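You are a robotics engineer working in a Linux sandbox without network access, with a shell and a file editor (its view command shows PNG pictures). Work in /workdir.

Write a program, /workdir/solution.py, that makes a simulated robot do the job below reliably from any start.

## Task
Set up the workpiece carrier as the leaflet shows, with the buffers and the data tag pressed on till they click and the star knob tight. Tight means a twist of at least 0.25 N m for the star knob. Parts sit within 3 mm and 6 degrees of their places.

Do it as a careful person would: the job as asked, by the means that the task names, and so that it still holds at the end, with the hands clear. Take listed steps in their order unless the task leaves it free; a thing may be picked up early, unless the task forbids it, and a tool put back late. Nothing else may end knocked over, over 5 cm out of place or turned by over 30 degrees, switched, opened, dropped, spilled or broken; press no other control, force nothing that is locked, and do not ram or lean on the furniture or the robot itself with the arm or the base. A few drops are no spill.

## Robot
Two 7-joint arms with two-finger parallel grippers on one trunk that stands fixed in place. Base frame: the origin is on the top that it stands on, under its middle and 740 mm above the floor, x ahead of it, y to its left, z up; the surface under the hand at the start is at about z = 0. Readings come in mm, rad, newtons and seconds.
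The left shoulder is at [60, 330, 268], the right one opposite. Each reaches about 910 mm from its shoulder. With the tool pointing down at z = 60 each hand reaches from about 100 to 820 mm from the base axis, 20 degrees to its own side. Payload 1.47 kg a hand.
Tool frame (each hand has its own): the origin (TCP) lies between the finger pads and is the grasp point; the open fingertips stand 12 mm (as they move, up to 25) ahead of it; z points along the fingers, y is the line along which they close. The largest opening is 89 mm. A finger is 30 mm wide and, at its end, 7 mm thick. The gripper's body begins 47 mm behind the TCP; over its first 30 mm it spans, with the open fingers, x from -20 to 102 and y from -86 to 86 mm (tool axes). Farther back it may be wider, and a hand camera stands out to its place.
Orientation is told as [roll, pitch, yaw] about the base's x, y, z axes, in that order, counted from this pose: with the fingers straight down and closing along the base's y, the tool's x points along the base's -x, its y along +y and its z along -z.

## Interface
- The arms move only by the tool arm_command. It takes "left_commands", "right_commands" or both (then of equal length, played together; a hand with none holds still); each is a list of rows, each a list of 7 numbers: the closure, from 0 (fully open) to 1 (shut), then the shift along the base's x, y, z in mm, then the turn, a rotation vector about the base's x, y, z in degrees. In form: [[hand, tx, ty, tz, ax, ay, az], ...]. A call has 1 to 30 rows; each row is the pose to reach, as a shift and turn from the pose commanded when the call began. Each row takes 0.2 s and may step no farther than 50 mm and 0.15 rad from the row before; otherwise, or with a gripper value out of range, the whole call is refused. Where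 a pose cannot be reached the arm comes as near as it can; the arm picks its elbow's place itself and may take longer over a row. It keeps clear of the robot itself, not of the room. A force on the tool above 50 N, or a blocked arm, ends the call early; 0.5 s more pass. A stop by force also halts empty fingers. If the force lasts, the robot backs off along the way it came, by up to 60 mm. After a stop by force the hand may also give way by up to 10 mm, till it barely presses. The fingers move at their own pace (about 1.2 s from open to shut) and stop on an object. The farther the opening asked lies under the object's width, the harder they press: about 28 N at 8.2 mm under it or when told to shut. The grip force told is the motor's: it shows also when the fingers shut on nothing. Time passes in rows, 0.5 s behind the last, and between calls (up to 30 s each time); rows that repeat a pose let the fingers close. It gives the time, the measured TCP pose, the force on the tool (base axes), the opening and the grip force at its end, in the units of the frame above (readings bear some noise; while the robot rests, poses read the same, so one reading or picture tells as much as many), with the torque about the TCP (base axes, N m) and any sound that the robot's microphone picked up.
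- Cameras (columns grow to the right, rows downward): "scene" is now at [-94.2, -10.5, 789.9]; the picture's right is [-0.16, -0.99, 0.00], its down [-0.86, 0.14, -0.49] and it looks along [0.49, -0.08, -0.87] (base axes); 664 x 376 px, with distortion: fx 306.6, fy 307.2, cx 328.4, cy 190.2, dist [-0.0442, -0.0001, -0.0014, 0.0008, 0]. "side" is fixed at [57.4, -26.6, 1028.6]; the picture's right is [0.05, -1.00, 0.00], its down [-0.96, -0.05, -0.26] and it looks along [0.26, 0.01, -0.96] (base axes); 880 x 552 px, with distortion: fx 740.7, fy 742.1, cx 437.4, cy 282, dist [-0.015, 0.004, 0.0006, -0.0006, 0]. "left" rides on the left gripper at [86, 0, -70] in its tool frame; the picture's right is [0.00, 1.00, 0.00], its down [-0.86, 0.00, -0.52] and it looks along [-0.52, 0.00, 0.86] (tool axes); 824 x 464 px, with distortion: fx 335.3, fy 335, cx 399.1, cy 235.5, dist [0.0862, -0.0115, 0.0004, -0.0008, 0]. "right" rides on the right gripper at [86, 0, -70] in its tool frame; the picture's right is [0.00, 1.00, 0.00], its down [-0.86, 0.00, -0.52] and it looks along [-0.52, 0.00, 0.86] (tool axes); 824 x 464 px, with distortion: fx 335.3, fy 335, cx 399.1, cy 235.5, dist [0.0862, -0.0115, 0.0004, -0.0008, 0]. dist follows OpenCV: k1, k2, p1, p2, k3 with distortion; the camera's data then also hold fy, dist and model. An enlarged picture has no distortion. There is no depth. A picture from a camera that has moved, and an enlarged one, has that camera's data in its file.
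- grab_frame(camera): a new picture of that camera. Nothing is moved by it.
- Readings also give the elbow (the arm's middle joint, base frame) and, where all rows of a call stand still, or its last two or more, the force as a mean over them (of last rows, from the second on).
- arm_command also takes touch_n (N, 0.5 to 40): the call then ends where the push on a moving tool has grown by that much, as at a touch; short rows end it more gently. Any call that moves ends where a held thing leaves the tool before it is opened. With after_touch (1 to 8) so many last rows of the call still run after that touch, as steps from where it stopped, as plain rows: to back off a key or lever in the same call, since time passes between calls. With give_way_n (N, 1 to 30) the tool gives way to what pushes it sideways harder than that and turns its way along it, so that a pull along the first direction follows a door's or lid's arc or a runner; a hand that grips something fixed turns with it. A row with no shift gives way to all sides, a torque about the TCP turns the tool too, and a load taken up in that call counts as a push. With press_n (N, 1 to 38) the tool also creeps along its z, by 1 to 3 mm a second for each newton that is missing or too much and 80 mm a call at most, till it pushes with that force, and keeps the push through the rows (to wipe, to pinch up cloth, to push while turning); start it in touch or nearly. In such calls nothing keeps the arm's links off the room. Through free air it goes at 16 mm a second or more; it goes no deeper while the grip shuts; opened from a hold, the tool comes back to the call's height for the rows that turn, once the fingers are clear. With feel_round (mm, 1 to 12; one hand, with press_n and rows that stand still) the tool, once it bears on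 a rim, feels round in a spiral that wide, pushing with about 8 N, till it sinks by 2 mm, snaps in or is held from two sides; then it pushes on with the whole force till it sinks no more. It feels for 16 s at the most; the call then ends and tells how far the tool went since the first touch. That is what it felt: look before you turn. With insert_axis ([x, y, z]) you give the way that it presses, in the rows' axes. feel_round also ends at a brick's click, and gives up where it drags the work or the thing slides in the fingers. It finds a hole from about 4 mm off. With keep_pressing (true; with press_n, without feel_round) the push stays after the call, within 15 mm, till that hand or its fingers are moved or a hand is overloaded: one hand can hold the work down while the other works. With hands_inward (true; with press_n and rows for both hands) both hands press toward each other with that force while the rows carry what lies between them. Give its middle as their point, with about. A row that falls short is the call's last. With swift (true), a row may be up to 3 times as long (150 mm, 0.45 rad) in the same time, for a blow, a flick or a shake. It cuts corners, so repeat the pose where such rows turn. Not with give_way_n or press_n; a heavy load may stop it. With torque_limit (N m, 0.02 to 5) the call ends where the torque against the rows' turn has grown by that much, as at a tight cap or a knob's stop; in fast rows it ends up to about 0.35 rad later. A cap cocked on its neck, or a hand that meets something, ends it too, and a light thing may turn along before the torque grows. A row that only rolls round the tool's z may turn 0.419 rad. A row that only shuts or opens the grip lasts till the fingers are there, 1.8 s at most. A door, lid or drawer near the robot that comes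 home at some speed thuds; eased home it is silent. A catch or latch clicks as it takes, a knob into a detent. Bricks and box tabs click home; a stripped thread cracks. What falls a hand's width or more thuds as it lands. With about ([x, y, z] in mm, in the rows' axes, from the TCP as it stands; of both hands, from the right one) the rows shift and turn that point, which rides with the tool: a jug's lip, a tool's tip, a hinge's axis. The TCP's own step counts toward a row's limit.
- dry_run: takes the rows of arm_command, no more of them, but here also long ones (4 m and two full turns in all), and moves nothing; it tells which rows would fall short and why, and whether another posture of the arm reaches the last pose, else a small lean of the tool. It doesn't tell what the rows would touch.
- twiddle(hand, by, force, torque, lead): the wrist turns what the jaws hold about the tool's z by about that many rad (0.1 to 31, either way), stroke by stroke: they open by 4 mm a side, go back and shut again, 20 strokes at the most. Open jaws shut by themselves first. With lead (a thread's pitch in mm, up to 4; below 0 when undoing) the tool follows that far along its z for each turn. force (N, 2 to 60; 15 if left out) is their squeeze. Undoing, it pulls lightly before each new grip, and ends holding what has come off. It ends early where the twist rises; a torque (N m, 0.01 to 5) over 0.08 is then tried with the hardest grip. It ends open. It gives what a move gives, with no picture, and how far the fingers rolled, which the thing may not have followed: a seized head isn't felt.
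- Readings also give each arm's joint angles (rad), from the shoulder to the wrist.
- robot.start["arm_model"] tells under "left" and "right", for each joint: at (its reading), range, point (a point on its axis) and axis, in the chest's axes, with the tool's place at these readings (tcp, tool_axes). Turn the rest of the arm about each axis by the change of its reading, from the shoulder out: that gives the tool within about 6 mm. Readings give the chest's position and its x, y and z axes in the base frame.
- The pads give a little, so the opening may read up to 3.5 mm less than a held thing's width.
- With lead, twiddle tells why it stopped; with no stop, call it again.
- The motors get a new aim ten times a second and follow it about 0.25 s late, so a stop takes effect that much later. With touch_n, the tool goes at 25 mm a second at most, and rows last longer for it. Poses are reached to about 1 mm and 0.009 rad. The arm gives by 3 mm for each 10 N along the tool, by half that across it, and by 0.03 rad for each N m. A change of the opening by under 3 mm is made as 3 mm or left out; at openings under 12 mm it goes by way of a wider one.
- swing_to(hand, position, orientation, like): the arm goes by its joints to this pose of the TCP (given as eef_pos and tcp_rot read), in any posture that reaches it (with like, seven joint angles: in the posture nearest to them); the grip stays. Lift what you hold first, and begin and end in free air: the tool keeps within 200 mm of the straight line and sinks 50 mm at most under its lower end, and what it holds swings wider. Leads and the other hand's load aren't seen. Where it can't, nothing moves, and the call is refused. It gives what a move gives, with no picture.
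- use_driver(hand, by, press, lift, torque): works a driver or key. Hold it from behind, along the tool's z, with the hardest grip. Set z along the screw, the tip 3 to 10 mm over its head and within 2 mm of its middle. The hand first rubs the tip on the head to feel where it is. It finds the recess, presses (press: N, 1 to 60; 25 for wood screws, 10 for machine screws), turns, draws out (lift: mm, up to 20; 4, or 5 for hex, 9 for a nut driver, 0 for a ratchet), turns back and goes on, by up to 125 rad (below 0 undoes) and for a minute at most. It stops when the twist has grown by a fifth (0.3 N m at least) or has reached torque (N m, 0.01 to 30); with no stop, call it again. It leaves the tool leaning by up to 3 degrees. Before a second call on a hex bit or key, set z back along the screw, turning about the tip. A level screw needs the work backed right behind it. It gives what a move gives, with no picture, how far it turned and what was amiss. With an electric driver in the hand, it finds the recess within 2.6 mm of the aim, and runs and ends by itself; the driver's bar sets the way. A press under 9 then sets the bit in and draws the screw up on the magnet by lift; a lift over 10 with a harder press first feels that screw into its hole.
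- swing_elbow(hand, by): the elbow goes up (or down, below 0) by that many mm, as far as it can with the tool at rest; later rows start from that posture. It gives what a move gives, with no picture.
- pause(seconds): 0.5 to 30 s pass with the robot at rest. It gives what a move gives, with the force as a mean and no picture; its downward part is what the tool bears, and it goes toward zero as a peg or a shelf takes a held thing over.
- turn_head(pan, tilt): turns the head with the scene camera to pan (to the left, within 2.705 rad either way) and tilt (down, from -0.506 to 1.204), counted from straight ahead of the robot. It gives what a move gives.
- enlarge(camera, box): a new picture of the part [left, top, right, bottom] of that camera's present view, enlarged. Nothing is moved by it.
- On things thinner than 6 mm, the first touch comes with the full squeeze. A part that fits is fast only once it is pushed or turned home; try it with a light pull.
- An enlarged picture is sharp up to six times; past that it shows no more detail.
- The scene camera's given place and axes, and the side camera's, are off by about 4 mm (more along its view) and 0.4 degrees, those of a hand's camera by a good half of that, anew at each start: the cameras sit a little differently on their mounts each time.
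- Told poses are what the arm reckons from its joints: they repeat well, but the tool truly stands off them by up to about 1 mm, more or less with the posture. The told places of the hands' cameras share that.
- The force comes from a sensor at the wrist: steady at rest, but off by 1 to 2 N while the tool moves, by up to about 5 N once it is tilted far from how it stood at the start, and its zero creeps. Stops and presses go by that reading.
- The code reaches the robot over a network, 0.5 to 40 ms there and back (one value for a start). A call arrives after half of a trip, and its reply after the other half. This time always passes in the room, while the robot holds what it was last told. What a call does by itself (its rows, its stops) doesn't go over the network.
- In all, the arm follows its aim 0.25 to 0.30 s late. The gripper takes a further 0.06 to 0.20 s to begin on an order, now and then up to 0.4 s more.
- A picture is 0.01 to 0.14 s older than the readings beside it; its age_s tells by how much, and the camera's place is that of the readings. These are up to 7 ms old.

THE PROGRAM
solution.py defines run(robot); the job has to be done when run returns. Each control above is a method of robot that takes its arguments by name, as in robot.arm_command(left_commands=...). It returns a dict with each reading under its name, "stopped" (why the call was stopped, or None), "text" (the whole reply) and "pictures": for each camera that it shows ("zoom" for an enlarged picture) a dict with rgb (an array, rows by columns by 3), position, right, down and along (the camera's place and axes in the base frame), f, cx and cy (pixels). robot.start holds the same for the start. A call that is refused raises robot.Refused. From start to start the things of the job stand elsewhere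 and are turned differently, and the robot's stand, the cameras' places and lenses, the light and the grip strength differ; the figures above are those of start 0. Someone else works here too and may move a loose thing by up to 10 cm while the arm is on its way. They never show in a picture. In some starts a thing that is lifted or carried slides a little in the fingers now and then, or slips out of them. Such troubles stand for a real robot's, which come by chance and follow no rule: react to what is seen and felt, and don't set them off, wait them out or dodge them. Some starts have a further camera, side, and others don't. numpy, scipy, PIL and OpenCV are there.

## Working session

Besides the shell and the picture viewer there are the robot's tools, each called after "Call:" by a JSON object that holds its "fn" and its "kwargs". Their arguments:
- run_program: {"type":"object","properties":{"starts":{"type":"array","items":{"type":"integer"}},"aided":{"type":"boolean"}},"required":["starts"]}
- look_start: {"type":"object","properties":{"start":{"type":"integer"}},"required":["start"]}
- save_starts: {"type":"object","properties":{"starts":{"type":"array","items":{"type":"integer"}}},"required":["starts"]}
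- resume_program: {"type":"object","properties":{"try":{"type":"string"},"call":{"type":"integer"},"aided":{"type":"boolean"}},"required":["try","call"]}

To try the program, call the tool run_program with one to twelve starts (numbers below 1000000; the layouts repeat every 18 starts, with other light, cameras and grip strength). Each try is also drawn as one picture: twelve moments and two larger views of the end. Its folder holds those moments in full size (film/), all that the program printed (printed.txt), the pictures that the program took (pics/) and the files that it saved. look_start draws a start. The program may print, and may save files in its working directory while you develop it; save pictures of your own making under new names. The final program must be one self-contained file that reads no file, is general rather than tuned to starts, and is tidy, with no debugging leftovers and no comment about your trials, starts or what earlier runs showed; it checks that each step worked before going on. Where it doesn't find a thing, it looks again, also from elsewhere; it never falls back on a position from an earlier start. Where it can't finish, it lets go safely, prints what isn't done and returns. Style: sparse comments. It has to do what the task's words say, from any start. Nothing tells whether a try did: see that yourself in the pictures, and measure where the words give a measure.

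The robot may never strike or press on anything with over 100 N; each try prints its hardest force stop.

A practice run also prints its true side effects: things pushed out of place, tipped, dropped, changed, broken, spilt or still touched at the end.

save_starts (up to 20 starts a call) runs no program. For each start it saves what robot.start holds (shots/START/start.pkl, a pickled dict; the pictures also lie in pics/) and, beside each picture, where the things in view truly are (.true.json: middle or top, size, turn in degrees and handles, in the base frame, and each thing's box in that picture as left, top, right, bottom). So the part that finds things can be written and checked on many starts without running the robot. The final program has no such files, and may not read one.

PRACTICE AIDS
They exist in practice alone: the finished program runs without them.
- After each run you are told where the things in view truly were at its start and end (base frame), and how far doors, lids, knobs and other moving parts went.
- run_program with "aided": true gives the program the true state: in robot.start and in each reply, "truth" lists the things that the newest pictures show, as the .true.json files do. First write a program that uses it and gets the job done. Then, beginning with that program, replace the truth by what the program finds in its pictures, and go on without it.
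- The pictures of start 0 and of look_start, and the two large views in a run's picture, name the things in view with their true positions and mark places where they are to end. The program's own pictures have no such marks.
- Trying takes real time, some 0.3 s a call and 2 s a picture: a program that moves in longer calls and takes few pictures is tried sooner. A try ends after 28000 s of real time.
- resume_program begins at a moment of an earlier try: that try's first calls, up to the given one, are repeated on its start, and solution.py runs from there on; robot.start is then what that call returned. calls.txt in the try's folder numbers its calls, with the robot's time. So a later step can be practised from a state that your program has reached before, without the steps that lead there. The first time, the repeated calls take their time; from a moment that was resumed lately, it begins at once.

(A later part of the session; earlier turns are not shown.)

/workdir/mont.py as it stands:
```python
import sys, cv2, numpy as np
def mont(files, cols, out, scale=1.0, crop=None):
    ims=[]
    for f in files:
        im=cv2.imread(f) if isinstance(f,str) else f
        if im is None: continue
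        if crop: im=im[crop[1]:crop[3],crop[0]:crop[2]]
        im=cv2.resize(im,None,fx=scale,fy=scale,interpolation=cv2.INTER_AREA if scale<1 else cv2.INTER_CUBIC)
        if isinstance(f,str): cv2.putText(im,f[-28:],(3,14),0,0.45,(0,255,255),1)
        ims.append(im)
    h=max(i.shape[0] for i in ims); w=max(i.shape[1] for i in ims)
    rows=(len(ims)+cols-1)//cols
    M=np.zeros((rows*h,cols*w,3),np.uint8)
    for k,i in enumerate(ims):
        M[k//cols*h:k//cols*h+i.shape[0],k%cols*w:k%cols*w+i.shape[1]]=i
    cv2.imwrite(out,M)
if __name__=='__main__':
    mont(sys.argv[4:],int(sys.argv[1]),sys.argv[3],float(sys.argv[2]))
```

Call:
{"fn": "run_program", "kwargs": {"starts": [18,19,20,21,22,23,24,25,26], "aided": true}}

```text
start 18: the program ran to its end; ended at 111 s after 103 calls; force stops 0; side effects: none; picture: runs/007_start18/film.png
truly, at the start (base frame, mm): carrier plate middle [361.0, -41.0, 39.0], turned -159.0 degrees; brass bush middle [365.0, -225.0, 22.0], turned -90.0 degrees; thin locating pin middle [247.0, -249.0, 27.0], turned -136.0 degrees; brass bush middle [365.0, -345.0, 22.0], turned -90.0 degrees; thick locating pin middle [266.0, -128.0, 11.0], turned 1.0 degrees; nest plate middle [435.0, -285.0, 38.0], turned -90.0 degrees; thick washer middle [310.0, 220.0, 16.0], turned -90.0 degrees; corner buffer middle [369.0, 301.0, 22.0], turned -126.0 degrees; corner buffer middle [445.0, 110.0, 17.0], turned 106.0 degrees; corner buffer middle [295.0, 313.0, 22.0], turned 112.0 degrees; corner buffer middle [259.0, 112.0, 17.0], turned -34.0 degrees; star knob middle [461.0, 177.0, 26.0], turned -86.0 degrees; data tag middle [368.0, 130.0, 19.0], turned -127.0 degrees; leaflet middle [617.0, -94.0, 133.0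], turned -89.0 degrees; buffer board middle [370.0, 220.0, 9.0], turned -90.0 degrees; pin board middle [370.0, -285.0, 15.0], turned -90.0 degrees
truly, at the end (base frame, mm): carrier plate middle [361.0, -41.0, 39.0], turned -159.0 degrees; brass bush middle [365.0, -225.0, 22.0], turned -90.0 degrees; thin locating pin middle [247.0, -249.0, 27.0], turned -136.0 degrees; brass bush middle [365.0, -345.0, 22.0], turned -90.0 degrees; thick locating pin middle [266.0, -128.0, 11.0], turned 1.0 degrees; nest plate middle [435.0, -285.0, 38.0], turned -90.0 degrees; thick washer middle [310.0, 220.0, 16.0], turned -90.0 degrees; corner buffer middle [369.0, 301.0, 22.0], turned -126.0 degrees; corner buffer middle [445.0, 110.0, 17.0], turned 106.0 degrees; corner buffer middle [295.0, 313.0, 22.0], turned 112.0 degrees; corner buffer middle [259.0, 112.0, 17.0], turned -34.0 degrees; star knob middle [461.0, 177.0, 26.0], turned -86.0 degrees; data tag middle [368.0, 130.0, 19.0], turned -127.0 degrees; orange wiper middle [352.0, 507.0, 19.0], its own corners [[253.0, 486.0, 26.0], [265.0, 563.0, 1.0], [451.0, 606.0, 1.0], [323.0, 463.0, 10.0]], 28% lying open; pin board middle [370.0, -285.0, 15.0], turned -90.0 degrees; blue t-shirt middle [571.0, 526.0, 46.0], its own corners (two of the hem, then the upper outer ends) [[473.0, 569.0, 2.0], [505.0, 551.0, 1.0], [474.0, 486.0, 31.0], [475.0, 501.0, 4.0]], the middle of its top edge [630.0, 505.0, 79.0], 13% lying open
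real 136.4189693927765

start 19: the program ran to its end; ended at 106 s after 103 calls; force stops 0; side effects: none; picture: runs/007_start19/film.png
truly, at the start (base frame, mm): carrier plate middle [328.0, -94.0, 39.0], turned 3.0 degrees; brass bush middle [200.0, -442.0, 12.0], turned 135.0 degrees; thin locating pin middle [249.0, -225.0, 27.0], turned -118.0 degrees; brass bush middle [327.0, -421.0, 22.0], turned -92.0 degrees; thick locating pin middle [271.0, -388.0, 32.0], turned -92.0 degrees; nest plate middle [399.0, -363.0, 38.0], turned -92.0 degrees; thick washer middle [288.0, 64.0, 14.0], turned -108.0 degrees; corner buffer middle [382.0, 221.0, 22.0], turned 97.0 degrees; corner buffer middle [400.0, 93.0, 22.0], turned 145.0 degrees; corner buffer middle [320.0, 187.0, 22.0], turned 162.0 degrees; corner buffer middle [306.0, 261.0, 22.0], turned -143.0 degrees; star knob middle [441.0, 210.0, 14.0], turned 23.0 degrees; data tag middle [267.0, 179.0, 19.0], turned -85.0 degrees; leaflet middle [569.0, -82.0, 133.0], turned -88.0 degrees; pin board middle [334.0, -361.0, 15.0], turned -92.0 degrees; buffer board middle [323.0, 169.0, 9.0], turned -83.0 degrees
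truly, at the end (base frame, mm): carrier plate middle [328.0, -94.0, 39.0], turned 3.0 degrees; brass bush middle [200.0, -442.0, 12.0], turned 135.0 degrees; thin locating pin middle [249.0, -225.0, 27.0], turned -118.0 degrees; brass bush middle [327.0, -421.0, 22.0], turned -92.0 degrees; thick locating pin middle [271.0, -388.0, 32.0], turned -92.0 degrees; nest plate middle [399.0, -363.0, 38.0], turned -92.0 degrees; thick washer middle [288.0, 64.0, 14.0], turned -108.0 degrees; corner buffer middle [382.0, 221.0, 22.0], turned 97.0 degrees; corner buffer middle [400.0, 93.0, 22.0], turned 145.0 degrees; corner buffer middle [320.0, 187.0, 22.0], turned 162.0 degrees; corner buffer middle [306.0, 261.0, 22.0], turned -143.0 degrees; star knob middle [441.0, 210.0, 14.0], turned 23.0 degrees; data tag middle [267.0, 179.0, 19.0], turned -85.0 degrees; orange wiper middle [302.0, 457.0, 19.0], its own corners [[203.0, 436.0, 26.0], [215.0, 513.0, 1.0], [401.0, 556.0, 1.0], [273.0, 413.0, 10.0]], 28% lying open; pin board middle [334.0, -361.0, 15.0], turned -92.0 degrees; blue t-shirt middle [521.0, 476.0, 46.0], its own corners (two of the hem, then the upper outer ends) [[423.0, 519.0, 2.0], [455.0, 501.0, 1.0], [424.0, 436.0, 31.0], [425.0, 451.0, 4.0]], the middle of its top edge [580.0, 455.0, 79.0], 13% lying open
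real 130.39515948295593

start 20: the program ran to its end; ended at 98 s after 103 calls; force stops 0; side effects: none; picture: runs/007_start20/film.png
truly, at the start (base frame, mm): carrier plate middle [340.0, -18.0, 39.0], turned 161.0 degrees; brass bush middle [308.0, -399.0, 12.0], turned 81.0 degrees; thin locating pin middle [197.0, -316.0, 27.0], turned 140.0 degrees; brass bush middle [445.0, -313.0, 12.0], turned -7.0 degrees; thick locating pin middle [309.0, -173.0, 27.0], turned -99.0 degrees; nest plate middle [385.0, -285.0, 38.0], turned -90.0 degrees; thick washer middle [275.0, 258.0, 16.0], turned -98.0 degrees; corner buffer middle [419.0, 328.0, 22.0], turned 99.0 degrees; corner buffer middle [441.0, 161.0, 19.0], turned -109.0 degrees; corner buffer middle [341.0, 295.0, 22.0], turned 82.0 degrees; corner buffer middle [329.0, 173.0, 22.0], turned -52.0 degrees; star knob middle [260.0, 175.0, 26.0], turned 174.0 degrees; data tag middle [283.0, 318.0, 19.0], turned 82.0 degrees; leaflet middle [577.0, -40.0, 133.0], turned -91.0 degrees; blue t-shirt middle [522.0, 526.0, 46.0], its own corners (two of the hem, then the upper outer ends) [[423.0, 569.0, 2.0], [455.0, 550.0, 1.0], [425.0, 486.0, 31.0], [425.0, 501.0, 4.0]], the middle of its top edge [580.0, 504.0, 79.0], 13% lying open; orange wiper middle [302.0, 507.0, 19.0], its own corners [[203.0, 486.0, 26.0], [215.0, 563.0, 1.0], [401.0, 606.0, 1.0], [273.0, 462.0, 10.0]], 28% lying open
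truly, at the end (base frame, mm): carrier plate middle [340.0, -18.0, 39.0], turned 161.0 degrees; brass bush middle [308.0, -399.0, 12.0], turned 81.0 degrees; thin locating pin middle [197.0, -316.0, 27.0], turned 140.0 degrees; brass bush middle [445.0, -313.0, 12.0], turned -7.0 degrees; thick locating pin middle [309.0, -173.0, 27.0], turned -99.0 degrees; nest plate middle [385.0, -285.0, 38.0], turned -90.0 degrees; thick washer middle [275.0, 258.0, 16.0], turned -98.0 degrees; corner buffer middle [419.0, 328.0, 22.0], turned 99.0 degrees; corner buffer middle [441.0, 161.0, 19.0], turned -109.0 degrees; corner buffer middle [341.0, 295.0, 22.0], turned 82.0 degrees; corner buffer middle [329.0, 173.0, 22.0], turned -52.0 degrees; star knob middle [260.0, 175.0, 26.0], turned 174.0 degrees; data tag middle [283.0, 318.0, 19.0], turned 82.0 degrees; orange wiper middle [302.0, 507.0, 19.0], its own corners [[203.0, 486.0, 26.0], [215.0, 563.0, 1.0], [401.0, 606.0, 1.0], [273.0, 462.0, 10.0]], 28% lying open; blue t-shirt middle [522.0, 526.0, 46.0], its own corners (two of the hem, then the upper outer ends) [[423.0, 569.0, 2.0], [455.0, 550.0, 1.0], [425.0, 486.0, 31.0], [425.0, 501.0, 4.0]], the middle of its top edge [580.0, 504.0, 79.0], 13% lying open; pin board middle [320.0, -285.0, 15.0], turned -90.0 degrees
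real 119.7507529258728

start 21: the program ran to its end; ended at 115 s after 105 calls; force stops 0; side effects: none; picture: runs/007_start21/film.png
truly, at the start (base frame, mm): carrier plate middle [259.0, 15.0, 39.0], turned -97.0 degrees; brass bush middle [107.0, -197.0, 12.0], turned -19.0 degrees; thin locating pin middle [265.0, -123.0, 27.0], turned 160.0 degrees; brass bush middle [269.0, -318.0, 22.0], turned -95.0 degrees; thick locating pin middle [153.0, -286.0, 11.0], turned -16.0 degrees; nest plate middle [343.0, -264.0, 38.0], turned -95.0 degrees; thick washer middle [233.0, 297.0, 16.0], turned -7.0 degrees; corner buffer middle [373.0, 349.0, 22.0], turned 16.0 degrees; corner buffer middle [393.0, 227.0, 22.0], turned 157.0 degrees; corner buffer middle [306.0, 308.0, 22.0], turned 84.0 degrees; corner buffer middle [296.0, 218.0, 22.0], turned 84.0 degrees; star knob middle [250.0, 361.0, 26.0], turned -16.0 degrees; data tag middle [307.0, 168.0, 19.0], turned -170.0 degrees; leaflet middle [535.0, 20.0, 133.0], turned -90.0 degrees; pin board middle [278.0, -259.0, 15.0], turned -95.0 degrees; orange wiper middle [252.0, 557.0, 19.0], its own corners [[153.0, 536.0, 26.0], [165.0, 613.0, 1.0], [351.0, 656.0, 1.0], [223.0, 513.0, 10.0]], 28% lying open
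truly, at the end (base frame, mm): carrier plate middle [259.0, 15.0, 39.0], turned -97.0 degrees; brass bush middle [107.0, -197.0, 12.0], turned -19.0 degrees; thin locating pin middle [265.0, -123.0, 27.0], turned 160.0 degrees; brass bush middle [269.0, -318.0, 22.0], turned -95.0 degrees; thick locating pin middle [153.0, -286.0, 11.0], turned -16.0 degrees; nest plate middle [343.0, -264.0, 38.0], turned -95.0 degrees; thick washer middle [233.0, 297.0, 16.0], turned -7.0 degrees; corner buffer middle [373.0, 349.0, 22.0], turned 16.0 degrees; corner buffer middle [393.0, 227.0, 22.0], turned 157.0 degrees; corner buffer middle [306.0, 308.0, 22.0], turned 84.0 degrees; corner buffer middle [296.0, 218.0, 22.0], turned 84.0 degrees; star knob middle [250.0, 361.0, 26.0], turned -16.0 degrees; data tag middle [307.0, 168.0, 19.0], turned -170.0 degrees; orange wiper middle [252.0, 557.0, 19.0], its own corners [[153.0, 536.0, 26.0], [165.0, 613.0, 1.0], [351.0, 656.0, 1.0], [223.0, 513.0, 10.0]], 28% lying open; blue t-shirt middle [471.0, 576.0, 46.0], its own corners (two of the hem, then the upper outer ends) [[373.0, 619.0, 2.0], [405.0, 601.0, 1.0], [374.0, 536.0, 31.0], [375.0, 551.0, 4.0]], the middle of its top edge [530.0, 555.0, 79.0], 13% lying open; pin board middle [278.0, -259.0, 15.0], turned -95.0 degrees
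real 139.34216713905334

start 22: the program ran to its end; ended at 109 s after 104 calls; force stops 0; side effects: none; picture: runs/007_start22/film.png
truly, at the start (base frame, mm): carrier plate middle [276.0, 15.0, 39.0], turned -94.0 degrees; brass bush middle [253.0, -99.0, 18.0], turned 170.0 degrees; thin locating pin middle [483.0, -280.0, 11.0], turned -64.0 degrees; brass bush middle [238.0, -388.0, 12.0], turned 50.0 degrees; thick locating pin middle [143.0, -228.0, 11.0], turned 87.0 degrees; nest plate middle [385.0, -235.0, 38.0], turned -90.0 degrees; thick washer middle [355.0, 171.0, 14.0], turned 116.0 degrees; corner buffer middle [373.0, 363.0, 22.0], turned 95.0 degrees; corner buffer middle [445.0, 209.0, 16.0], turned 107.0 degrees; corner buffer middle [310.0, 281.0, 22.0], turned -99.0 degrees; corner buffer middle [409.0, 302.0, 22.0], turned -76.0 degrees; star knob middle [239.0, 206.0, 26.0], turned 104.0 degrees; data tag middle [260.0, 330.0, 19.0], turned 90.0 degrees; leaflet middle [571.0, -58.0, 133.0], turned -91.0 degrees; buffer board middle [320.0, 270.0, 9.0], turned -90.0 degrees; pin board middle [320.0, -235.0, 15.0], turned -90.0 degrees
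truly, at the end (base frame, mm): carrier plate middle [276.0, 15.0, 39.0], turned -94.0 degrees; brass bush middle [253.0, -99.0, 18.0], turned 170.0 degrees; thin locating pin middle [483.0, -280.0, 11.0], turned -64.0 degrees; brass bush middle [238.0, -388.0, 12.0], turned 50.0 degrees; thick locating pin middle [143.0, -228.0, 11.0], turned 87.0 degrees; nest plate middle [385.0, -235.0, 38.0], turned -90.0 degrees; thick washer middle [355.0, 171.0, 14.0], turned 116.0 degrees; corner buffer middle [373.0, 363.0, 22.0], turned 95.0 degrees; corner buffer middle [445.0, 209.0, 16.0], turned 107.0 degrees; corner buffer middle [310.0, 281.0, 22.0], turned -99.0 degrees; corner buffer middle [409.0, 302.0, 22.0], turned -76.0 degrees; star knob middle [239.0, 206.0, 26.0], turned 104.0 degrees; data tag middle [260.0, 330.0, 19.0], turned 90.0 degrees; orange wiper middle [302.0, 557.0, 19.0], its own corners [[203.0, 536.0, 26.0], [215.0, 613.0, 1.0], [401.0, 656.0, 1.0], [273.0, 513.0, 10.0]], 28% lying open; blue t-shirt middle [521.0, 576.0, 46.0], its own corners (two of the hem, then the upper outer ends) [[423.0, 619.0, 2.0], [455.0, 601.0, 1.0], [424.0, 536.0, 31.0], [425.0, 551.0, 4.0]], the middle of its top edge [580.0, 555.0, 79.0], 13% lying open; buffer board middle [320.0, 270.0, 9.0], turned -90.0 degrees
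real 131.01952290534973

start 23: the program ran to its end; ended at 100 s after 103 calls; force stops 0; side effects: none; picture: runs/007_start23/film.png
truly, at the start (base frame, mm): carrier plate middle [247.0, 69.0, 39.0], turned -89.0 degrees; brass bush middle [161.0, -103.0, 12.0], turned 85.0 degrees; thin locating pin middle [197.0, -185.0, 32.0], turned -86.0 degrees; brass bush middle [259.0, -271.0, 22.0], turned -86.0 degrees; thick locating pin middle [221.0, -64.0, 27.0], turned 125.0 degrees; nest plate middle [325.0, -206.0, 38.0], turned -86.0 degrees; thick washer middle [203.0, 332.0, 16.0], turned -95.0 degrees; corner buffer middle [356.0, 388.0, 22.0], turned -45.0 degrees; corner buffer middle [287.0, 253.0, 22.0], turned 53.0 degrees; corner buffer middle [267.0, 371.0, 22.0], turned 85.0 degrees; corner buffer middle [379.0, 239.0, 17.0], turned 3.0 degrees; star knob middle [218.0, 221.0, 14.0], turned -20.0 degrees; data tag middle [220.0, 417.0, 19.0], turned 58.0 degrees; leaflet middle [524.0, 143.0, 133.0], turned -91.0 degrees; buffer board middle [263.0, 327.0, 9.0], turned -95.0 degrees; orange wiper middle [252.0, 607.0, 19.0], its own corners [[153.0, 586.0, 26.0], [165.0, 663.0, 1.0], [351.0, 706.0, 1.0], [223.0, 563.0, 10.0]], 28% lying open
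truly, at the end (base frame, mm): carrier plate middle [247.0, 69.0, 39.0], turned -89.0 degrees; brass bush middle [161.0, -103.0, 12.0], turned 85.0 degrees; thin locating pin middle [197.0, -185.0, 32.0], turned -86.0 degrees; brass bush middle [259.0, -271.0, 22.0], turned -86.0 degrees; thick locating pin middle [221.0, -64.0, 27.0], turned 125.0 degrees; nest plate middle [325.0, -206.0, 38.0], turned -86.0 degrees; thick washer middle [203.0, 332.0, 16.0], turned -95.0 degrees; corner buffer middle [356.0, 388.0, 22.0], turned -45.0 degrees; corner buffer middle [287.0, 253.0, 22.0], turned 53.0 degrees; corner buffer middle [267.0, 371.0, 22.0], turned 85.0 degrees; corner buffer middle [379.0, 239.0, 17.0], turned 3.0 degrees; star knob middle [218.0, 221.0, 14.0], turned -20.0 degrees; data tag middle [220.0, 417.0, 19.0], turned 58.0 degrees; orange wiper middle [252.0, 607.0, 19.0], its own corners [[153.0, 586.0, 26.0], [165.0, 663.0, 1.0], [351.0, 706.0, 1.0], [223.0, 563.0, 10.0]], 28% lying open; buffer board middle [263.0, 327.0, 9.0], turned -95.0 degrees; blue t-shirt middle [471.0, 626.0, 46.0], its own corners (two of the hem, then the upper outer ends) [[372.0, 669.0, 2.0], [405.0, 651.0, 1.0], [374.0, 586.0, 31.0], [375.0, 601.0, 4.0]], the middle of its top edge [530.0, 605.0, 79.0], 13% lying open
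real 124.7142608165741

start 24: the program ran to its end; ended at 103 s after 103 calls; force stops 0; side effects: none; picture: runs/007_start24/film.png
truly, at the start (base frame, mm): carrier plate middle [334.0, -46.0, 39.0], turned 15.0 degrees; brass bush middle [482.0, -317.0, 12.0], turned 86.0 degrees; thin locating pin middle [161.0, -179.0, 11.0], turned 80.0 degrees; brass bush middle [311.0, -352.0, 22.0], turned -92.0 degrees; thick locating pin middle [255.0, -320.0, 32.0], turned -92.0 degrees; nest plate middle [383.0, -294.0, 38.0], turned -92.0 degrees; thick washer middle [251.0, 220.0, 16.0], turned -94.0 degrees; corner buffer middle [401.0, 203.0, 22.0], turned 30.0 degrees; corner buffer middle [388.0, 121.0, 22.0], turned 49.0 degrees; corner buffer middle [354.0, 304.0, 22.0], turned 120.0 degrees; corner buffer middle [312.0, 204.0, 22.0], turned 90.0 degrees; star knob middle [247.0, 160.0, 26.0], turned 86.0 degrees; data tag middle [255.0, 280.0, 19.0], turned 86.0 degrees; buffer board middle [311.0, 215.0, 9.0], turned -94.0 degrees; leaflet middle [570.0, -52.0, 133.0], turned -92.0 degrees; pin board middle [318.0, -292.0, 15.0], turned -92.0 degrees
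truly, at the end (base frame, mm): carrier plate middle [334.0, -46.0, 39.0], turned 15.0 degrees; brass bush middle [482.0, -317.0, 12.0], turned 86.0 degrees; thin locating pin middle [161.0, -179.0, 11.0], turned 80.0 degrees; brass bush middle [311.0, -352.0, 22.0], turned -92.0 degrees; thick locating pin middle [255.0, -320.0, 32.0], turned -92.0 degrees; nest plate middle [383.0, -294.0, 38.0], turned -92.0 degrees; thick washer middle [251.0, 220.0, 16.0], turned -94.0 degrees; corner buffer middle [401.0, 203.0, 22.0], turned 30.0 degrees; corner buffer middle [388.0, 121.0, 22.0], turned 49.0 degrees; corner buffer middle [354.0, 304.0, 22.0], turned 120.0 degrees; corner buffer middle [312.0, 204.0, 22.0], turned 90.0 degrees; star knob middle [247.0, 160.0, 26.0], turned 86.0 degrees; data tag middle [255.0, 280.0, 19.0], turned 86.0 degrees; orange wiper middle [302.0, 507.0, 19.0], its own corners [[203.0, 486.0, 26.0], [215.0, 563.0, 1.0], [401.0, 606.0, 1.0], [273.0, 463.0, 10.0]], 28% lying open; pin board middle [318.0, -292.0, 15.0], turned -92.0 degrees; blue t-shirt middle [521.0, 526.0, 46.0], its own corners (two of the hem, then the upper outer ends) [[423.0, 569.0, 2.0], [455.0, 551.0, 1.0], [424.0, 486.0, 31.0], [425.0, 501.0, 4.0]], the middle of its top edge [580.0, 505.0, 79.0], 13% lying open
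real 124.43055939674377

start 25: the program ran to its end; ended at 111 s after 103 calls; force stops 0; side effects: none; picture: runs/007_start25/film.png
truly, at the start (base frame, mm): carrier plate middle [270.0, -44.0, 39.0], turned -23.0 degrees; brass bush middle [325.0, -222.0, 22.0], turned -87.0 degrees; thin locating pin middle [199.0, -376.0, 27.0], turned -138.0 degrees; brass bush middle [331.0, -342.0, 22.0], turned -87.0 degrees; thick locating pin middle [195.0, -233.0, 27.0], turned 172.0 degrees; nest plate middle [398.0, -279.0, 38.0], turned -87.0 degrees; thick washer middle [366.0, 320.0, 13.0], turned 28.0 degrees; corner buffer middle [394.0, 112.0, 17.0], turned 26.0 degrees; corner buffer middle [428.0, 241.0, 22.0], turned 141.0 degrees; corner buffer middle [330.0, 240.0, 22.0], turned -149.0 degrees; corner buffer middle [320.0, 175.0, 22.0], turned 90.0 degrees; star knob middle [232.0, 165.0, 26.0], turned 0.0 degrees; data tag middle [245.0, 289.0, 19.0], turned -53.0 degrees; buffer board middle [320.0, 220.0, 9.0], turned -90.0 degrees; leaflet middle [574.0, -35.0, 133.0], turned -87.0 degrees; orange wiper middle [302.0, 507.0, 19.0], its own corners [[203.0, 486.0, 26.0], [215.0, 563.0, 1.0], [401.0, 606.0, 1.0], [273.0, 462.0, 10.0]], 28% lying open
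truly, at the end (base frame, mm): carrier plate middle [270.0, -44.0, 39.0], turned -23.0 degrees; brass bush middle [325.0, -222.0, 22.0], turned -87.0 degrees; thin locating pin middle [199.0, -376.0, 27.0], turned -138.0 degrees; brass bush middle [331.0, -342.0, 22.0], turned -87.0 degrees; thick locating pin middle [195.0, -233.0, 27.0], turned 172.0 degrees; nest plate middle [398.0, -279.0, 38.0], turned -87.0 degrees; thick washer middle [366.0, 320.0, 13.0], turned 28.0 degrees; corner buffer middle [394.0, 112.0, 17.0], turned 26.0 degrees; corner buffer middle [428.0, 241.0, 22.0], turned 141.0 degrees; corner buffer middle [330.0, 240.0, 22.0], turned -149.0 degrees; corner buffer middle [320.0, 175.0, 22.0], turned 90.0 degrees; star knob middle [232.0, 165.0, 26.0], turned 0.0 degrees; data tag middle [245.0, 289.0, 19.0], turned -53.0 degrees; orange wiper middle [302.0, 507.0, 19.0], its own corners [[203.0, 486.0, 26.0], [215.0, 563.0, 1.0], [401.0, 606.0, 1.0], [273.0, 462.0, 10.0]], 28% lying open; blue t-shirt middle [522.0, 526.0, 46.0], its own corners (two of the hem, then the upper outer ends) [[423.0, 569.0, 2.0], [455.0, 550.0, 1.0], [425.0, 486.0, 31.0], [425.0, 501.0, 4.0]], the middle of its top edge [580.0, 504.0, 79.0], 13% lying open; pin board middle [333.0, -282.0, 15.0], turned -87.0 degrees
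real 135.42470526695251

start 26: the program ran to its end; ended at 109 s after 103 calls; force stops 0; side effects: none; picture: runs/007_start26/film.png
truly, at the start (base frame, mm): carrier plate middle [353.0, 17.0, 39.0], turned 127.0 degrees; brass bush middle [260.0, -293.0, 12.0], turned -173.0 degrees; thin locating pin middle [325.0, -205.0, 32.0], turned -91.0 degrees; brass bush middle [284.0, -399.0, 12.0], turned 111.0 degrees; thick locating pin middle [207.0, -191.0, 11.0], turned -91.0 degrees; nest plate middle [451.0, -238.0, 38.0], turned -91.0 degrees; thick washer middle [448.0, 369.0, 14.0], turned -112.0 degrees; corner buffer middle [398.0, 286.0, 22.0], turned 170.0 degrees; corner buffer middle [447.0, 183.0, 22.0], turned 12.0 degrees; corner buffer middle [494.0, 259.0, 17.0], turned 100.0 degrees; corner buffer middle [372.0, 198.0, 22.0], turned -94.0 degrees; star knob middle [189.0, 178.0, 14.0], turned 79.0 degrees; data tag middle [341.0, 355.0, 19.0], turned 2.0 degrees; leaflet middle [624.0, -20.0, 133.0], turned -89.0 degrees; buffer board middle [370.0, 270.0, 9.0], turned -90.0 degrees; orange wiper middle [352.0, 557.0, 19.0], its own corners [[253.0, 536.0, 26.0], [265.0, 613.0, 1.0], [451.0, 656.0, 1.0], [323.0, 512.0, 10.0]], 28% lying open
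truly, at the end (base frame, mm): carrier plate middle [353.0, 17.0, 39.0], turned 127.0 degrees; brass bush middle [260.0, -293.0, 12.0], turned -173.0 degrees; thin locating pin middle [325.0, -205.0, 32.0], turned -91.0 degrees; brass bush middle [284.0, -399.0, 12.0], turned 111.0 degrees; thick locating pin middle [207.0, -191.0, 11.0], turned -91.0 degrees; nest plate middle [451.0, -238.0, 38.0], turned -91.0 degrees; thick washer middle [448.0, 369.0, 14.0], turned -112.0 degrees; corner buffer middle [398.0, 286.0, 22.0], turned 170.0 degrees; corner buffer middle [447.0, 183.0, 22.0], turned 12.0 degrees; corner buffer middle [494.0, 259.0, 17.0], turned 100.0 degrees; corner buffer middle [372.0, 198.0, 22.0], turned -94.0 degrees; star knob middle [189.0, 178.0, 14.0], turned 79.0 degrees; data tag middle [341.0, 355.0, 19.0], turned 2.0 degrees; orange wiper middle [352.0, 557.0, 19.0], its own corners [[253.0, 536.0, 26.0], [265.0, 613.0, 1.0], [451.0, 656.0, 1.0], [323.0, 512.0, 10.0]], 28% lying open; buffer board middle [370.0, 270.0, 9.0], turned -90.0 degrees; pin board middle [386.0, -236.0, 15.0], turned -91.0 degrees
real 135.1773157119751
```

Call:
{"fn": "run_program", "kwargs": {"starts": [27,28,30,31,32,33,34,35], "aided": true}}

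```text
start 27: the program ran to its end; ended at 110 s after 103 calls; force stops 0; side effects: none; picture: runs/008_start27/film.png
truly, at the start (base frame, mm): carrier plate middle [262.0, -34.0, 39.0], turned 64.0 degrees; brass bush middle [326.0, -234.0, 22.0], turned -81.0 degrees; thin locating pin middle [165.0, -299.0, 11.0], turned 99.0 degrees; brass bush middle [345.0, -352.0, 22.0], turned -81.0 degrees; thick locating pin middle [366.0, -449.0, 11.0], turned 10.0 degrees; nest plate middle [405.0, -282.0, 38.0], turned -81.0 degrees; thick washer middle [262.0, 254.0, 16.0], turned -91.0 degrees; corner buffer middle [388.0, 296.0, 22.0], turned 89.0 degrees; corner buffer middle [417.0, 225.0, 22.0], turned -67.0 degrees; corner buffer middle [332.0, 161.0, 22.0], turned -81.0 degrees; corner buffer middle [350.0, 233.0, 22.0], turned 29.0 degrees; star knob middle [266.0, 170.0, 26.0], turned 70.0 degrees; data tag middle [263.0, 314.0, 19.0], turned 89.0 degrees; leaflet middle [585.0, -30.0, 133.0], turned -90.0 degrees; buffer board middle [322.0, 253.0, 9.0], turned -91.0 degrees; pin board middle [341.0, -292.0, 15.0], turned -81.0 degrees
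truly, at the end (base frame, mm): carrier plate middle [262.0, -34.0, 39.0], turned 64.0 degrees; brass bush middle [326.0, -234.0, 22.0], turned -81.0 degrees; thin locating pin middle [165.0, -299.0, 11.0], turned 99.0 degrees; brass bush middle [345.0, -352.0, 22.0], turned -81.0 degrees; thick locating pin middle [366.0, -449.0, 11.0], turned 10.0 degrees; nest plate middle [405.0, -282.0, 38.0], turned -81.0 degrees; thick washer middle [262.0, 254.0, 16.0], turned -91.0 degrees; corner buffer middle [388.0, 296.0, 22.0], turned 89.0 degrees; corner buffer middle [417.0, 225.0, 22.0], turned -67.0 degrees; corner buffer middle [332.0, 161.0, 22.0], turned -81.0 degrees; corner buffer middle [350.0, 233.0, 22.0], turned 29.0 degrees; star knob middle [266.0, 170.0, 26.0], turned 70.0 degrees; data tag middle [263.0, 314.0, 19.0], turned 89.0 degrees; orange wiper middle [302.0, 507.0, 19.0], its own corners [[203.0, 486.0, 26.0], [215.0, 563.0, 1.0], [401.0, 606.0, 1.0], [273.0, 463.0, 10.0]], 28% lying open; pin board middle [341.0, -292.0, 15.0], turned -81.0 degrees; blue t-shirt middle [521.0, 526.0, 46.0], its own corners (two of the hem, then the upper outer ends) [[423.0, 569.0, 2.0], [455.0, 551.0, 1.0], [424.0, 486.0, 31.0], [425.0, 501.0, 4.0]], the middle of its top edge [580.0, 505.0, 79.0], 13% lying open
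real 145.6935522556305

start 28: the program ran to its end; ended at 110 s after 103 calls; force stops 0; side effects: none; picture: runs/008_start28/film.png
truly, at the start (base frame, mm): carrier plate middle [296.0, 8.0, 39.0], turned 98.0 degrees; brass bush middle [395.0, -111.0, 12.0], turned 110.0 degrees; thin locating pin middle [208.0, -205.0, 32.0], turned -90.0 degrees; brass bush middle [265.0, -295.0, 22.0], turned -90.0 degrees; thick locating pin middle [160.0, -349.0, 27.0], turned 120.0 degrees; nest plate middle [335.0, -235.0, 38.0], turned -90.0 degrees; thick washer middle [395.0, 311.0, 10.0], turned 87.0 degrees; corner buffer middle [391.0, 177.0, 18.0], turned -91.0 degrees; corner buffer middle [392.0, 236.0, 17.0], turned 83.0 degrees; corner buffer middle [352.0, 376.0, 17.0], turned -41.0 degrees; corner buffer middle [295.0, 249.0, 22.0], turned 154.0 degrees; star knob middle [241.0, 154.0, 15.0], turned 118.0 degrees; data tag middle [249.0, 317.0, 19.0], turned -33.0 degrees; leaflet middle [536.0, 35.0, 133.0], turned -90.0 degrees; blue t-shirt middle [471.0, 576.0, 46.0], its own corners (two of the hem, then the upper outer ends) [[373.0, 619.0, 2.0], [405.0, 601.0, 1.0], [374.0, 536.0, 31.0], [375.0, 551.0, 4.0]], the middle of its top edge [530.0, 555.0, 79.0], 13% lying open; pin board middle [270.0, -235.0, 15.0], turned -90.0 degrees
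truly, at the end (base frame, mm): carrier plate middle [296.0, 8.0, 39.0], turned 98.0 degrees; brass bush middle [395.0, -111.0, 12.0], turned 110.0 degrees; thin locating pin middle [208.0, -205.0, 32.0], turned -90.0 degrees; brass bush middle [265.0, -295.0, 22.0], turned -90.0 degrees; thick locating pin middle [160.0, -349.0, 27.0], turned 120.0 degrees; nest plate middle [335.0, -235.0, 38.0], turned -90.0 degrees; thick washer middle [395.0, 311.0, 10.0], turned 87.0 degrees; corner buffer middle [391.0, 177.0, 18.0], turned -91.0 degrees; corner buffer middle [392.0, 236.0, 17.0], turned 83.0 degrees; corner buffer middle [352.0, 376.0, 17.0], turned -41.0 degrees; corner buffer middle [295.0, 249.0, 22.0], turned 154.0 degrees; star knob middle [241.0, 154.0, 15.0], turned 118.0 degrees; data tag middle [249.0, 317.0, 19.0], turned -33.0 degrees; orange wiper middle [252.0, 557.0, 19.0], its own corners [[153.0, 536.0, 26.0], [165.0, 613.0, 1.0], [351.0, 656.0, 1.0], [223.0, 513.0, 10.0]], 28% lying open; blue t-shirt middle [471.0, 576.0, 46.0], its own corners (two of the hem, then the upper outer ends) [[373.0, 619.0, 2.0], [405.0, 601.0, 1.0], [374.0, 536.0, 31.0], [375.0, 551.0, 4.0]], the middle of its top edge [530.0, 555.0, 79.0], 13% lying open; buffer board middle [270.0, 270.0, 9.0], turned -90.0 degrees
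real 136.0410771369934

start 30: the program ran to its end; ended at 99 s after 103 calls; force stops 0; side effects: none; picture: runs/008_start30/film.png
truly, at the start (base frame, mm): carrier plate middle [289.0, 23.0, 39.0], turned -91.0 degrees; brass bush middle [278.0, -178.0, 22.0], turned -89.0 degrees; thin locating pin middle [222.0, -209.0, 32.0], turned -89.0 degrees; brass bush middle [280.0, -298.0, 22.0], turned -89.0 degrees; thick locating pin middle [197.0, -104.0, 11.0], turned 176.0 degrees; nest plate middle [349.0, -237.0, 38.0], turned -89.0 degrees; thick washer middle [224.0, 155.0, 4.0], turned -87.0 degrees; corner buffer middle [367.0, 357.0, 22.0], turned 125.0 degrees; corner buffer middle [347.0, 176.0, 22.0], turned 125.0 degrees; corner buffer middle [358.0, 290.0, 22.0], turned 63.0 degrees; corner buffer middle [270.0, 225.0, 22.0], turned 90.0 degrees; star knob middle [172.0, 219.0, 26.0], turned 167.0 degrees; data tag middle [266.0, 283.0, 19.0], turned -155.0 degrees; leaflet middle [520.0, 65.0, 133.0], turned -90.0 degrees; orange wiper middle [252.0, 557.0, 19.0], its own corners [[153.0, 536.0, 26.0], [165.0, 613.0, 1.0], [351.0, 656.0, 1.0], [223.0, 513.0, 10.0]], 28% lying open; blue t-shirt middle [471.0, 576.0, 46.0], its own corners (two of the hem, then the upper outer ends) [[373.0, 619.0, 2.0], [405.0, 601.0, 1.0], [374.0, 536.0, 31.0], [375.0, 551.0, 4.0]], the middle of its top edge [530.0, 555.0, 79.0], 13% lying open
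truly, at the end (base frame, mm): carrier plate middle [289.0, 23.0, 39.0], turned -91.0 degrees; brass bush middle [278.0, -178.0, 22.0], turned -89.0 degrees; thin locating pin middle [222.0, -209.0, 32.0], turned -89.0 degrees; brass bush middle [280.0, -298.0, 22.0], turned -89.0 degrees; thick locating pin middle [197.0, -104.0, 11.0], turned 176.0 degrees; nest plate middle [349.0, -237.0, 38.0], turned -89.0 degrees; thick washer middle [224.0, 155.0, 4.0], turned -87.0 degrees; corner buffer middle [367.0, 357.0, 22.0], turned 125.0 degrees; corner buffer middle [347.0, 176.0, 22.0], turned 125.0 degrees; corner buffer middle [358.0, 290.0, 22.0], turned 63.0 degrees; corner buffer middle [270.0, 225.0, 22.0], turned 90.0 degrees; star knob middle [172.0, 219.0, 26.0], turned 167.0 degrees; data tag middle [266.0, 283.0, 19.0], turned -155.0 degrees; orange wiper middle [252.0, 557.0, 19.0], its own corners [[153.0, 536.0, 26.0], [165.0, 613.0, 1.0], [351.0, 656.0, 1.0], [223.0, 513.0, 10.0]], 28% lying open; blue t-shirt middle [471.0, 576.0, 46.0], its own corners (two of the hem, then the upper outer ends) [[373.0, 619.0, 2.0], [405.0, 601.0, 1.0], [374.0, 536.0, 31.0], [375.0, 551.0, 4.0]], the middle of its top edge [530.0, 555.0, 79.0], 13% lying open; buffer board middle [270.0, 270.0, 9.0], turned -90.0 degrees
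real 135.66762280464172

start 31: the program ran to its end; ended at 103 s after 104 calls; force stops 0; side effects: none; picture: runs/008_start31/film.png
truly, at the start (base frame, mm): carrier plate middle [249.0, -33.0, 39.0], turned 83.0 degrees; brass bush middle [340.0, -231.0, 22.0], turned -85.0 degrees; thin locating pin middle [285.0, -169.0, 11.0], turned -158.0 degrees; brass bush middle [350.0, -351.0, 22.0], turned -85.0 degrees; thick locating pin middle [177.0, -342.0, 11.0], turned -94.0 degrees; nest plate middle [415.0, -285.0, 38.0], turned -85.0 degrees; thick washer middle [229.0, 141.0, 16.0], turned 27.0 degrees; corner buffer middle [449.0, 277.0, 19.0], turned 35.0 degrees; corner buffer middle [426.0, 139.0, 22.0], turned -75.0 degrees; corner buffer middle [366.0, 228.0, 22.0], turned 35.0 degrees; corner buffer middle [337.0, 130.0, 22.0], turned -123.0 degrees; star knob middle [271.0, 285.0, 26.0], turned -12.0 degrees; data tag middle [325.0, 298.0, 19.0], turned -82.0 degrees; leaflet middle [585.0, -30.0, 133.0], turned -90.0 degrees; buffer board middle [332.0, 204.0, 9.0], turned -89.0 degrees; pin board middle [350.0, -291.0, 15.0], turned -85.0 degrees
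truly, at the end (base frame, mm): carrier plate middle [249.0, -33.0, 39.0], turned 83.0 degrees; brass bush middle [340.0, -231.0, 22.0], turned -85.0 degrees; thin locating pin middle [285.0, -169.0, 11.0], turned -158.0 degrees; brass bush middle [350.0, -351.0, 22.0], turned -85.0 degrees; thick locating pin middle [177.0, -342.0, 11.0], turned -94.0 degrees; nest plate middle [415.0, -285.0, 38.0], turned -85.0 degrees; thick washer middle [229.0, 141.0, 16.0], turned 27.0 degrees; corner buffer middle [449.0, 277.0, 19.0], turned 35.0 degrees; corner buffer middle [426.0, 139.0, 22.0], turned -75.0 degrees; corner buffer middle [366.0, 228.0, 22.0], turned 35.0 degrees; corner buffer middle [337.0, 130.0, 22.0], turned -123.0 degrees; star knob middle [271.0, 285.0, 26.0], turned -12.0 degrees; data tag middle [325.0, 298.0, 19.0], turned -82.0 degrees; orange wiper middle [302.0, 507.0, 19.0], its own corners [[203.0, 486.0, 26.0], [215.0, 563.0, 1.0], [401.0, 606.0, 1.0], [273.0, 463.0, 10.0]], 28% lying open; blue t-shirt middle [521.0, 526.0, 46.0], its own corners (two of the hem, then the upper outer ends) [[423.0, 569.0, 2.0], [455.0, 551.0, 1.0], [424.0, 486.0, 31.0], [425.0, 501.0, 4.0]], the middle of its top edge [580.0, 505.0, 79.0], 13% lying open; pin board middle [350.0, -291.0, 15.0], turned -85.0 degrees
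real 133.77204418182373

start 32: the program ran to its end; ended at 104 s after 103 calls; force stops 0; side effects: none; picture: runs/008_start32/film.png
truly, at the start (base frame, mm): carrier plate middle [234.0, 65.0, 39.0], turned -88.0 degrees; brass bush middle [98.0, -133.0, 12.0], turned -27.0 degrees; thin locating pin middle [213.0, -70.0, 27.0], turned 124.0 degrees; brass bush middle [441.0, -158.0, 12.0], turned 84.0 degrees; thick locating pin middle [200.0, -366.0, 11.0], turned 172.0 degrees; nest plate middle [330.0, -208.0, 38.0], turned -97.0 degrees; thick washer middle [295.0, 227.0, 10.0], turned -123.0 degrees; corner buffer middle [355.0, 425.0, 22.0], turned -32.0 degrees; corner buffer middle [348.0, 296.0, 22.0], turned 111.0 degrees; corner buffer middle [374.0, 361.0, 17.0], turned 167.0 degrees; corner buffer middle [214.0, 368.0, 22.0], turned 64.0 degrees; star knob middle [186.0, 228.0, 17.0], turned 61.0 degrees; data tag middle [288.0, 343.0, 19.0], turned 174.0 degrees; leaflet middle [517.0, 104.0, 133.0], turned -90.0 degrees; blue t-shirt middle [472.0, 626.0, 46.0], its own corners (two of the hem, then the upper outer ends) [[373.0, 669.0, 2.0], [405.0, 650.0, 1.0], [375.0, 586.0, 31.0], [375.0, 601.0, 4.0]], the middle of its top edge [530.0, 604.0, 79.0], 13% lying open; orange wiper middle [252.0, 607.0, 19.0], its own corners [[153.0, 586.0, 26.0], [165.0, 663.0, 1.0], [351.0, 706.0, 1.0], [223.0, 562.0, 10.0]], 28% lying open
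truly, at the end (base frame, mm): carrier plate middle [234.0, 65.0, 39.0], turned -88.0 degrees; brass bush middle [98.0, -133.0, 12.0], turned -27.0 degrees; thin locating pin middle [213.0, -70.0, 27.0], turned 124.0 degrees; brass bush middle [441.0, -158.0, 12.0], turned 84.0 degrees; thick locating pin middle [200.0, -366.0, 11.0], turned 172.0 degrees; nest plate middle [330.0, -208.0, 38.0], turned -97.0 degrees; thick washer middle [295.0, 227.0, 10.0], turned -123.0 degrees; corner buffer middle [355.0, 425.0, 22.0], turned -32.0 degrees; corner buffer middle [348.0, 296.0, 22.0], turned 111.0 degrees; corner buffer middle [374.0, 361.0, 17.0], turned 167.0 degrees; corner buffer middle [214.0, 368.0, 22.0], turned 64.0 degrees; star knob middle [186.0, 228.0, 17.0], turned 61.0 degrees; data tag middle [288.0, 343.0, 19.0], turned 174.0 degrees; orange wiper middle [252.0, 607.0, 19.0], its own corners [[153.0, 586.0, 26.0], [165.0, 663.0, 1.0], [351.0, 706.0, 1.0], [223.0, 562.0, 10.0]], 28% lying open; buffer board middle [253.0, 336.0, 9.0], turned -90.0 degrees; blue t-shirt middle [472.0, 626.0, 46.0], its own corners (two of the hem, then the upper outer ends) [[373.0, 669.0, 2.0], [405.0, 650.0, 1.0], [375.0, 586.0, 31.0], [375.0, 601.0, 4.0]], the middle of its top edge [530.0, 604.0, 79.0], 13% lying open
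real 141.55901074409485

start 33: the program ran to its end; ended at 101 s after 103 calls; force stops 0; side effects: none; picture: runs/008_start33/film.png
truly, at the start (base frame, mm): carrier plate middle [296.0, 10.0, 39.0], turned 122.0 degrees; brass bush middle [365.0, -175.0, 22.0], turned -90.0 degrees; thin locating pin middle [194.0, -192.0, 11.0], turned 91.0 degrees; brass bush middle [507.0, -311.0, 14.0], turned 90.0 degrees; thick locating pin middle [247.0, -294.0, 27.0], turned 43.0 degrees; nest plate middle [435.0, -235.0, 38.0], turned -90.0 degrees; thick washer middle [415.0, 171.0, 14.0], turned 161.0 degrees; corner buffer middle [494.0, 224.0, 17.0], turned -99.0 degrees; corner buffer middle [357.0, 338.0, 22.0], turned 3.0 degrees; corner buffer middle [297.0, 312.0, 22.0], turned 177.0 degrees; corner buffer middle [328.0, 234.0, 22.0], turned -115.0 degrees; star knob middle [431.0, 342.0, 26.0], turned -73.0 degrees; data tag middle [275.0, 158.0, 15.0], turned 1.0 degrees; leaflet middle [635.0, 20.0, 133.0], turned -90.0 degrees; pin board middle [370.0, -235.0, 15.0], turned -90.0 degrees; buffer board middle [370.0, 270.0, 9.0], turned -90.0 degrees
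truly, at the end (base frame, mm): carrier plate middle [296.0, 10.0, 39.0], turned 122.0 degrees; brass bush middle [365.0, -175.0, 22.0], turned -90.0 degrees; thin locating pin middle [194.0, -192.0, 11.0], turned 91.0 degrees; brass bush middle [507.0, -311.0, 14.0], turned 90.0 degrees; thick locating pin middle [247.0, -294.0, 27.0], turned 43.0 degrees; nest plate middle [435.0, -235.0, 38.0], turned -90.0 degrees; thick washer middle [415.0, 171.0, 14.0], turned 161.0 degrees; corner buffer middle [494.0, 224.0, 17.0], turned -99.0 degrees; corner buffer middle [357.0, 338.0, 22.0], turned 3.0 degrees; corner buffer middle [297.0, 312.0, 22.0], turned 177.0 degrees; corner buffer middle [328.0, 234.0, 22.0], turned -115.0 degrees; star knob middle [431.0, 342.0, 26.0], turned -73.0 degrees; data tag middle [275.0, 158.0, 15.0], turned 1.0 degrees; orange wiper middle [352.0, 557.0, 19.0], its own corners [[253.0, 536.0, 26.0], [265.0, 613.0, 1.0], [451.0, 656.0, 1.0], [323.0, 512.0, 10.0]], 28% lying open; buffer board middle [370.0, 270.0, 9.0], turned -90.0 degrees; pin board middle [370.0, -235.0, 15.0], turned -90.0 degrees
real 139.006897687912

start 34: the program ran to its end; ended at 98 s after 103 calls; force stops 0; side effects: none; picture: runs/008_start34/film.png
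truly, at the start (base frame, mm): carrier plate middle [222.0, 14.0, 39.0], turned -101.0 degrees; brass bush middle [434.0, -149.0, 12.0], turned -75.0 degrees; thin locating pin middle [283.0, -399.0, 11.0], turned -6.0 degrees; brass bush middle [394.0, -294.0, 12.0], turned -158.0 degrees; thick locating pin middle [149.0, -205.0, 27.0], turned -159.0 degrees; nest plate middle [335.0, -235.0, 38.0], turned -90.0 degrees; thick washer middle [210.0, 270.0, 16.0], turned -90.0 degrees; corner buffer middle [339.0, 165.0, 18.0], turned -76.0 degrees; corner buffer middle [335.0, 225.0, 22.0], turned 90.0 degrees; corner buffer middle [278.0, 165.0, 18.0], turned 72.0 degrees; corner buffer middle [270.0, 225.0, 22.0], turned 90.0 degrees; star knob middle [200.0, 184.0, 26.0], turned -174.0 degrees; data tag middle [239.0, 335.0, 19.0], turned -97.0 degrees; blue t-shirt middle [472.0, 576.0, 46.0], its own corners (two of the hem, then the upper outer ends) [[373.0, 619.0, 2.0], [405.0, 600.0, 1.0], [375.0, 536.0, 31.0], [375.0, 551.0, 4.0]], the middle of its top edge [530.0, 554.0, 79.0], 13% lying open; buffer board middle [270.0, 270.0, 9.0], turned -90.0 degrees; leaflet middle [518.0, 126.0, 133.0], turned -89.0 degrees
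truly, at the end (base frame, mm): carrier plate middle [222.0, 14.0, 39.0], turned -101.0 degrees; brass bush middle [434.0, -149.0, 12.0], turned -75.0 degrees; thin locating pin middle [283.0, -399.0, 11.0], turned -6.0 degrees; brass bush middle [394.0, -294.0, 12.0], turned -158.0 degrees; thick locating pin middle [149.0, -205.0, 27.0], turned -159.0 degrees; nest plate middle [335.0, -235.0, 38.0], turned -90.0 degrees; thick washer middle [210.0, 270.0, 16.0], turned -90.0 degrees; corner buffer middle [339.0, 165.0, 18.0], turned -76.0 degrees; corner buffer middle [335.0, 225.0, 22.0], turned 90.0 degrees; corner buffer middle [278.0, 165.0, 18.0], turned 72.0 degrees; corner buffer middle [270.0, 225.0, 22.0], turned 90.0 degrees; star knob middle [200.0, 184.0, 26.0], turned -174.0 degrees; data tag middle [239.0, 335.0, 19.0], turned -97.0 degrees; orange wiper middle [252.0, 557.0, 19.0], its own corners [[153.0, 536.0, 26.0], [165.0, 613.0, 1.0], [351.0, 656.0, 1.0], [223.0, 512.0, 10.0]], 28% lying open; blue t-shirt middle [472.0, 576.0, 46.0], its own corners (two of the hem, then the upper outer ends) [[373.0, 619.0, 2.0], [405.0, 600.0, 1.0], [375.0, 536.0, 31.0], [375.0, 551.0, 4.0]], the middle of its top edge [530.0, 554.0, 79.0], 13% lying open; buffer board middle [270.0, 270.0, 9.0], turned -90.0 degrees
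real 128.21101570129395

start 35: the program ran to its end; ended at 99 s after 103 calls; force stops 0; side effects: none; picture: runs/008_start35/film.png
truly, at the start (base frame, mm): carrier plate middle [282.0, 16.0, 39.0], turned -92.0 degrees; brass bush middle [442.0, -128.0, 12.0], turned 171.0 degrees; thin locating pin middle [258.0, -205.0, 32.0], turned -90.0 degrees; brass bush middle [315.0, -295.0, 22.0], turned -90.0 degrees; thick locating pin middle [198.0, -307.0, 27.0], turned -68.0 degrees; nest plate middle [385.0, -235.0, 38.0], turned -90.0 degrees; thick washer middle [338.0, 304.0, 16.0], turned -154.0 degrees; corner buffer middle [379.0, 373.0, 19.0], turned 50.0 degrees; corner buffer middle [385.0, 225.0, 22.0], turned 90.0 degrees; corner buffer middle [404.0, 291.0, 22.0], turned -160.0 degrees; corner buffer middle [329.0, 163.0, 17.0], turned 111.0 degrees; star knob middle [260.0, 210.0, 26.0], turned 90.0 degrees; data tag middle [286.0, 361.0, 19.0], turned -163.0 degrees; leaflet middle [579.0, 40.0, 133.0], turned -90.0 degrees; buffer board middle [320.0, 270.0, 9.0], turned -90.0 degrees; blue t-shirt middle [522.0, 576.0, 46.0], its own corners (two of the hem, then the upper outer ends) [[423.0, 619.0, 2.0], [455.0, 600.0, 1.0], [425.0, 536.0, 31.0], [425.0, 551.0, 4.0]], the middle of its top edge [580.0, 554.0, 79.0], 13% lying open
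truly, at the end (base frame, mm): carrier plate middle [282.0, 16.0, 39.0], turned -92.0 degrees; brass bush middle [442.0, -128.0, 12.0], turned 171.0 degrees; thin locating pin middle [258.0, -205.0, 32.0], turned -90.0 degrees; brass bush middle [315.0, -295.0, 22.0], turned -90.0 degrees; thick locating pin middle [198.0, -307.0, 27.0], turned -68.0 degrees; nest plate middle [385.0, -235.0, 38.0], turned -90.0 degrees; thick washer middle [338.0, 304.0, 16.0], turned -154.0 degrees; corner buffer middle [379.0, 373.0, 19.0], turned 50.0 degrees; corner buffer middle [385.0, 225.0, 22.0], turned 90.0 degrees; corner buffer middle [404.0, 291.0, 22.0], turned -160.0 degrees; corner buffer middle [329.0, 163.0, 17.0], turned 111.0 degrees; star knob middle [260.0, 210.0, 26.0], turned 90.0 degrees; data tag middle [286.0, 361.0, 19.0], turned -163.0 degrees; orange wiper middle [302.0, 557.0, 19.0], its own corners [[203.0, 536.0, 26.0], [215.0, 613.0, 1.0], [401.0, 656.0, 1.0], [273.0, 512.0, 10.0]], 28% lying open; blue t-shirt middle [522.0, 576.0, 46.0], its own corners (two of the hem, then the upper outer ends) [[423.0, 619.0, 2.0], [455.0, 600.0, 1.0], [425.0, 536.0, 31.0], [425.0, 551.0, 4.0]], the middle of its top edge [580.0, 554.0, 79.0], 13% lying open; buffer board middle [320.0, 270.0, 9.0], turned -90.0 degrees
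real 130.24336647987366
```

```bash
cd /workdir; python3 -c "
from mont import *
import glob
f=sorted(glob.glob('runs/00[78]*/leaf.png'))
mont(f,4,'v/a.png',0.72)
"
```

```text
(no output)
```

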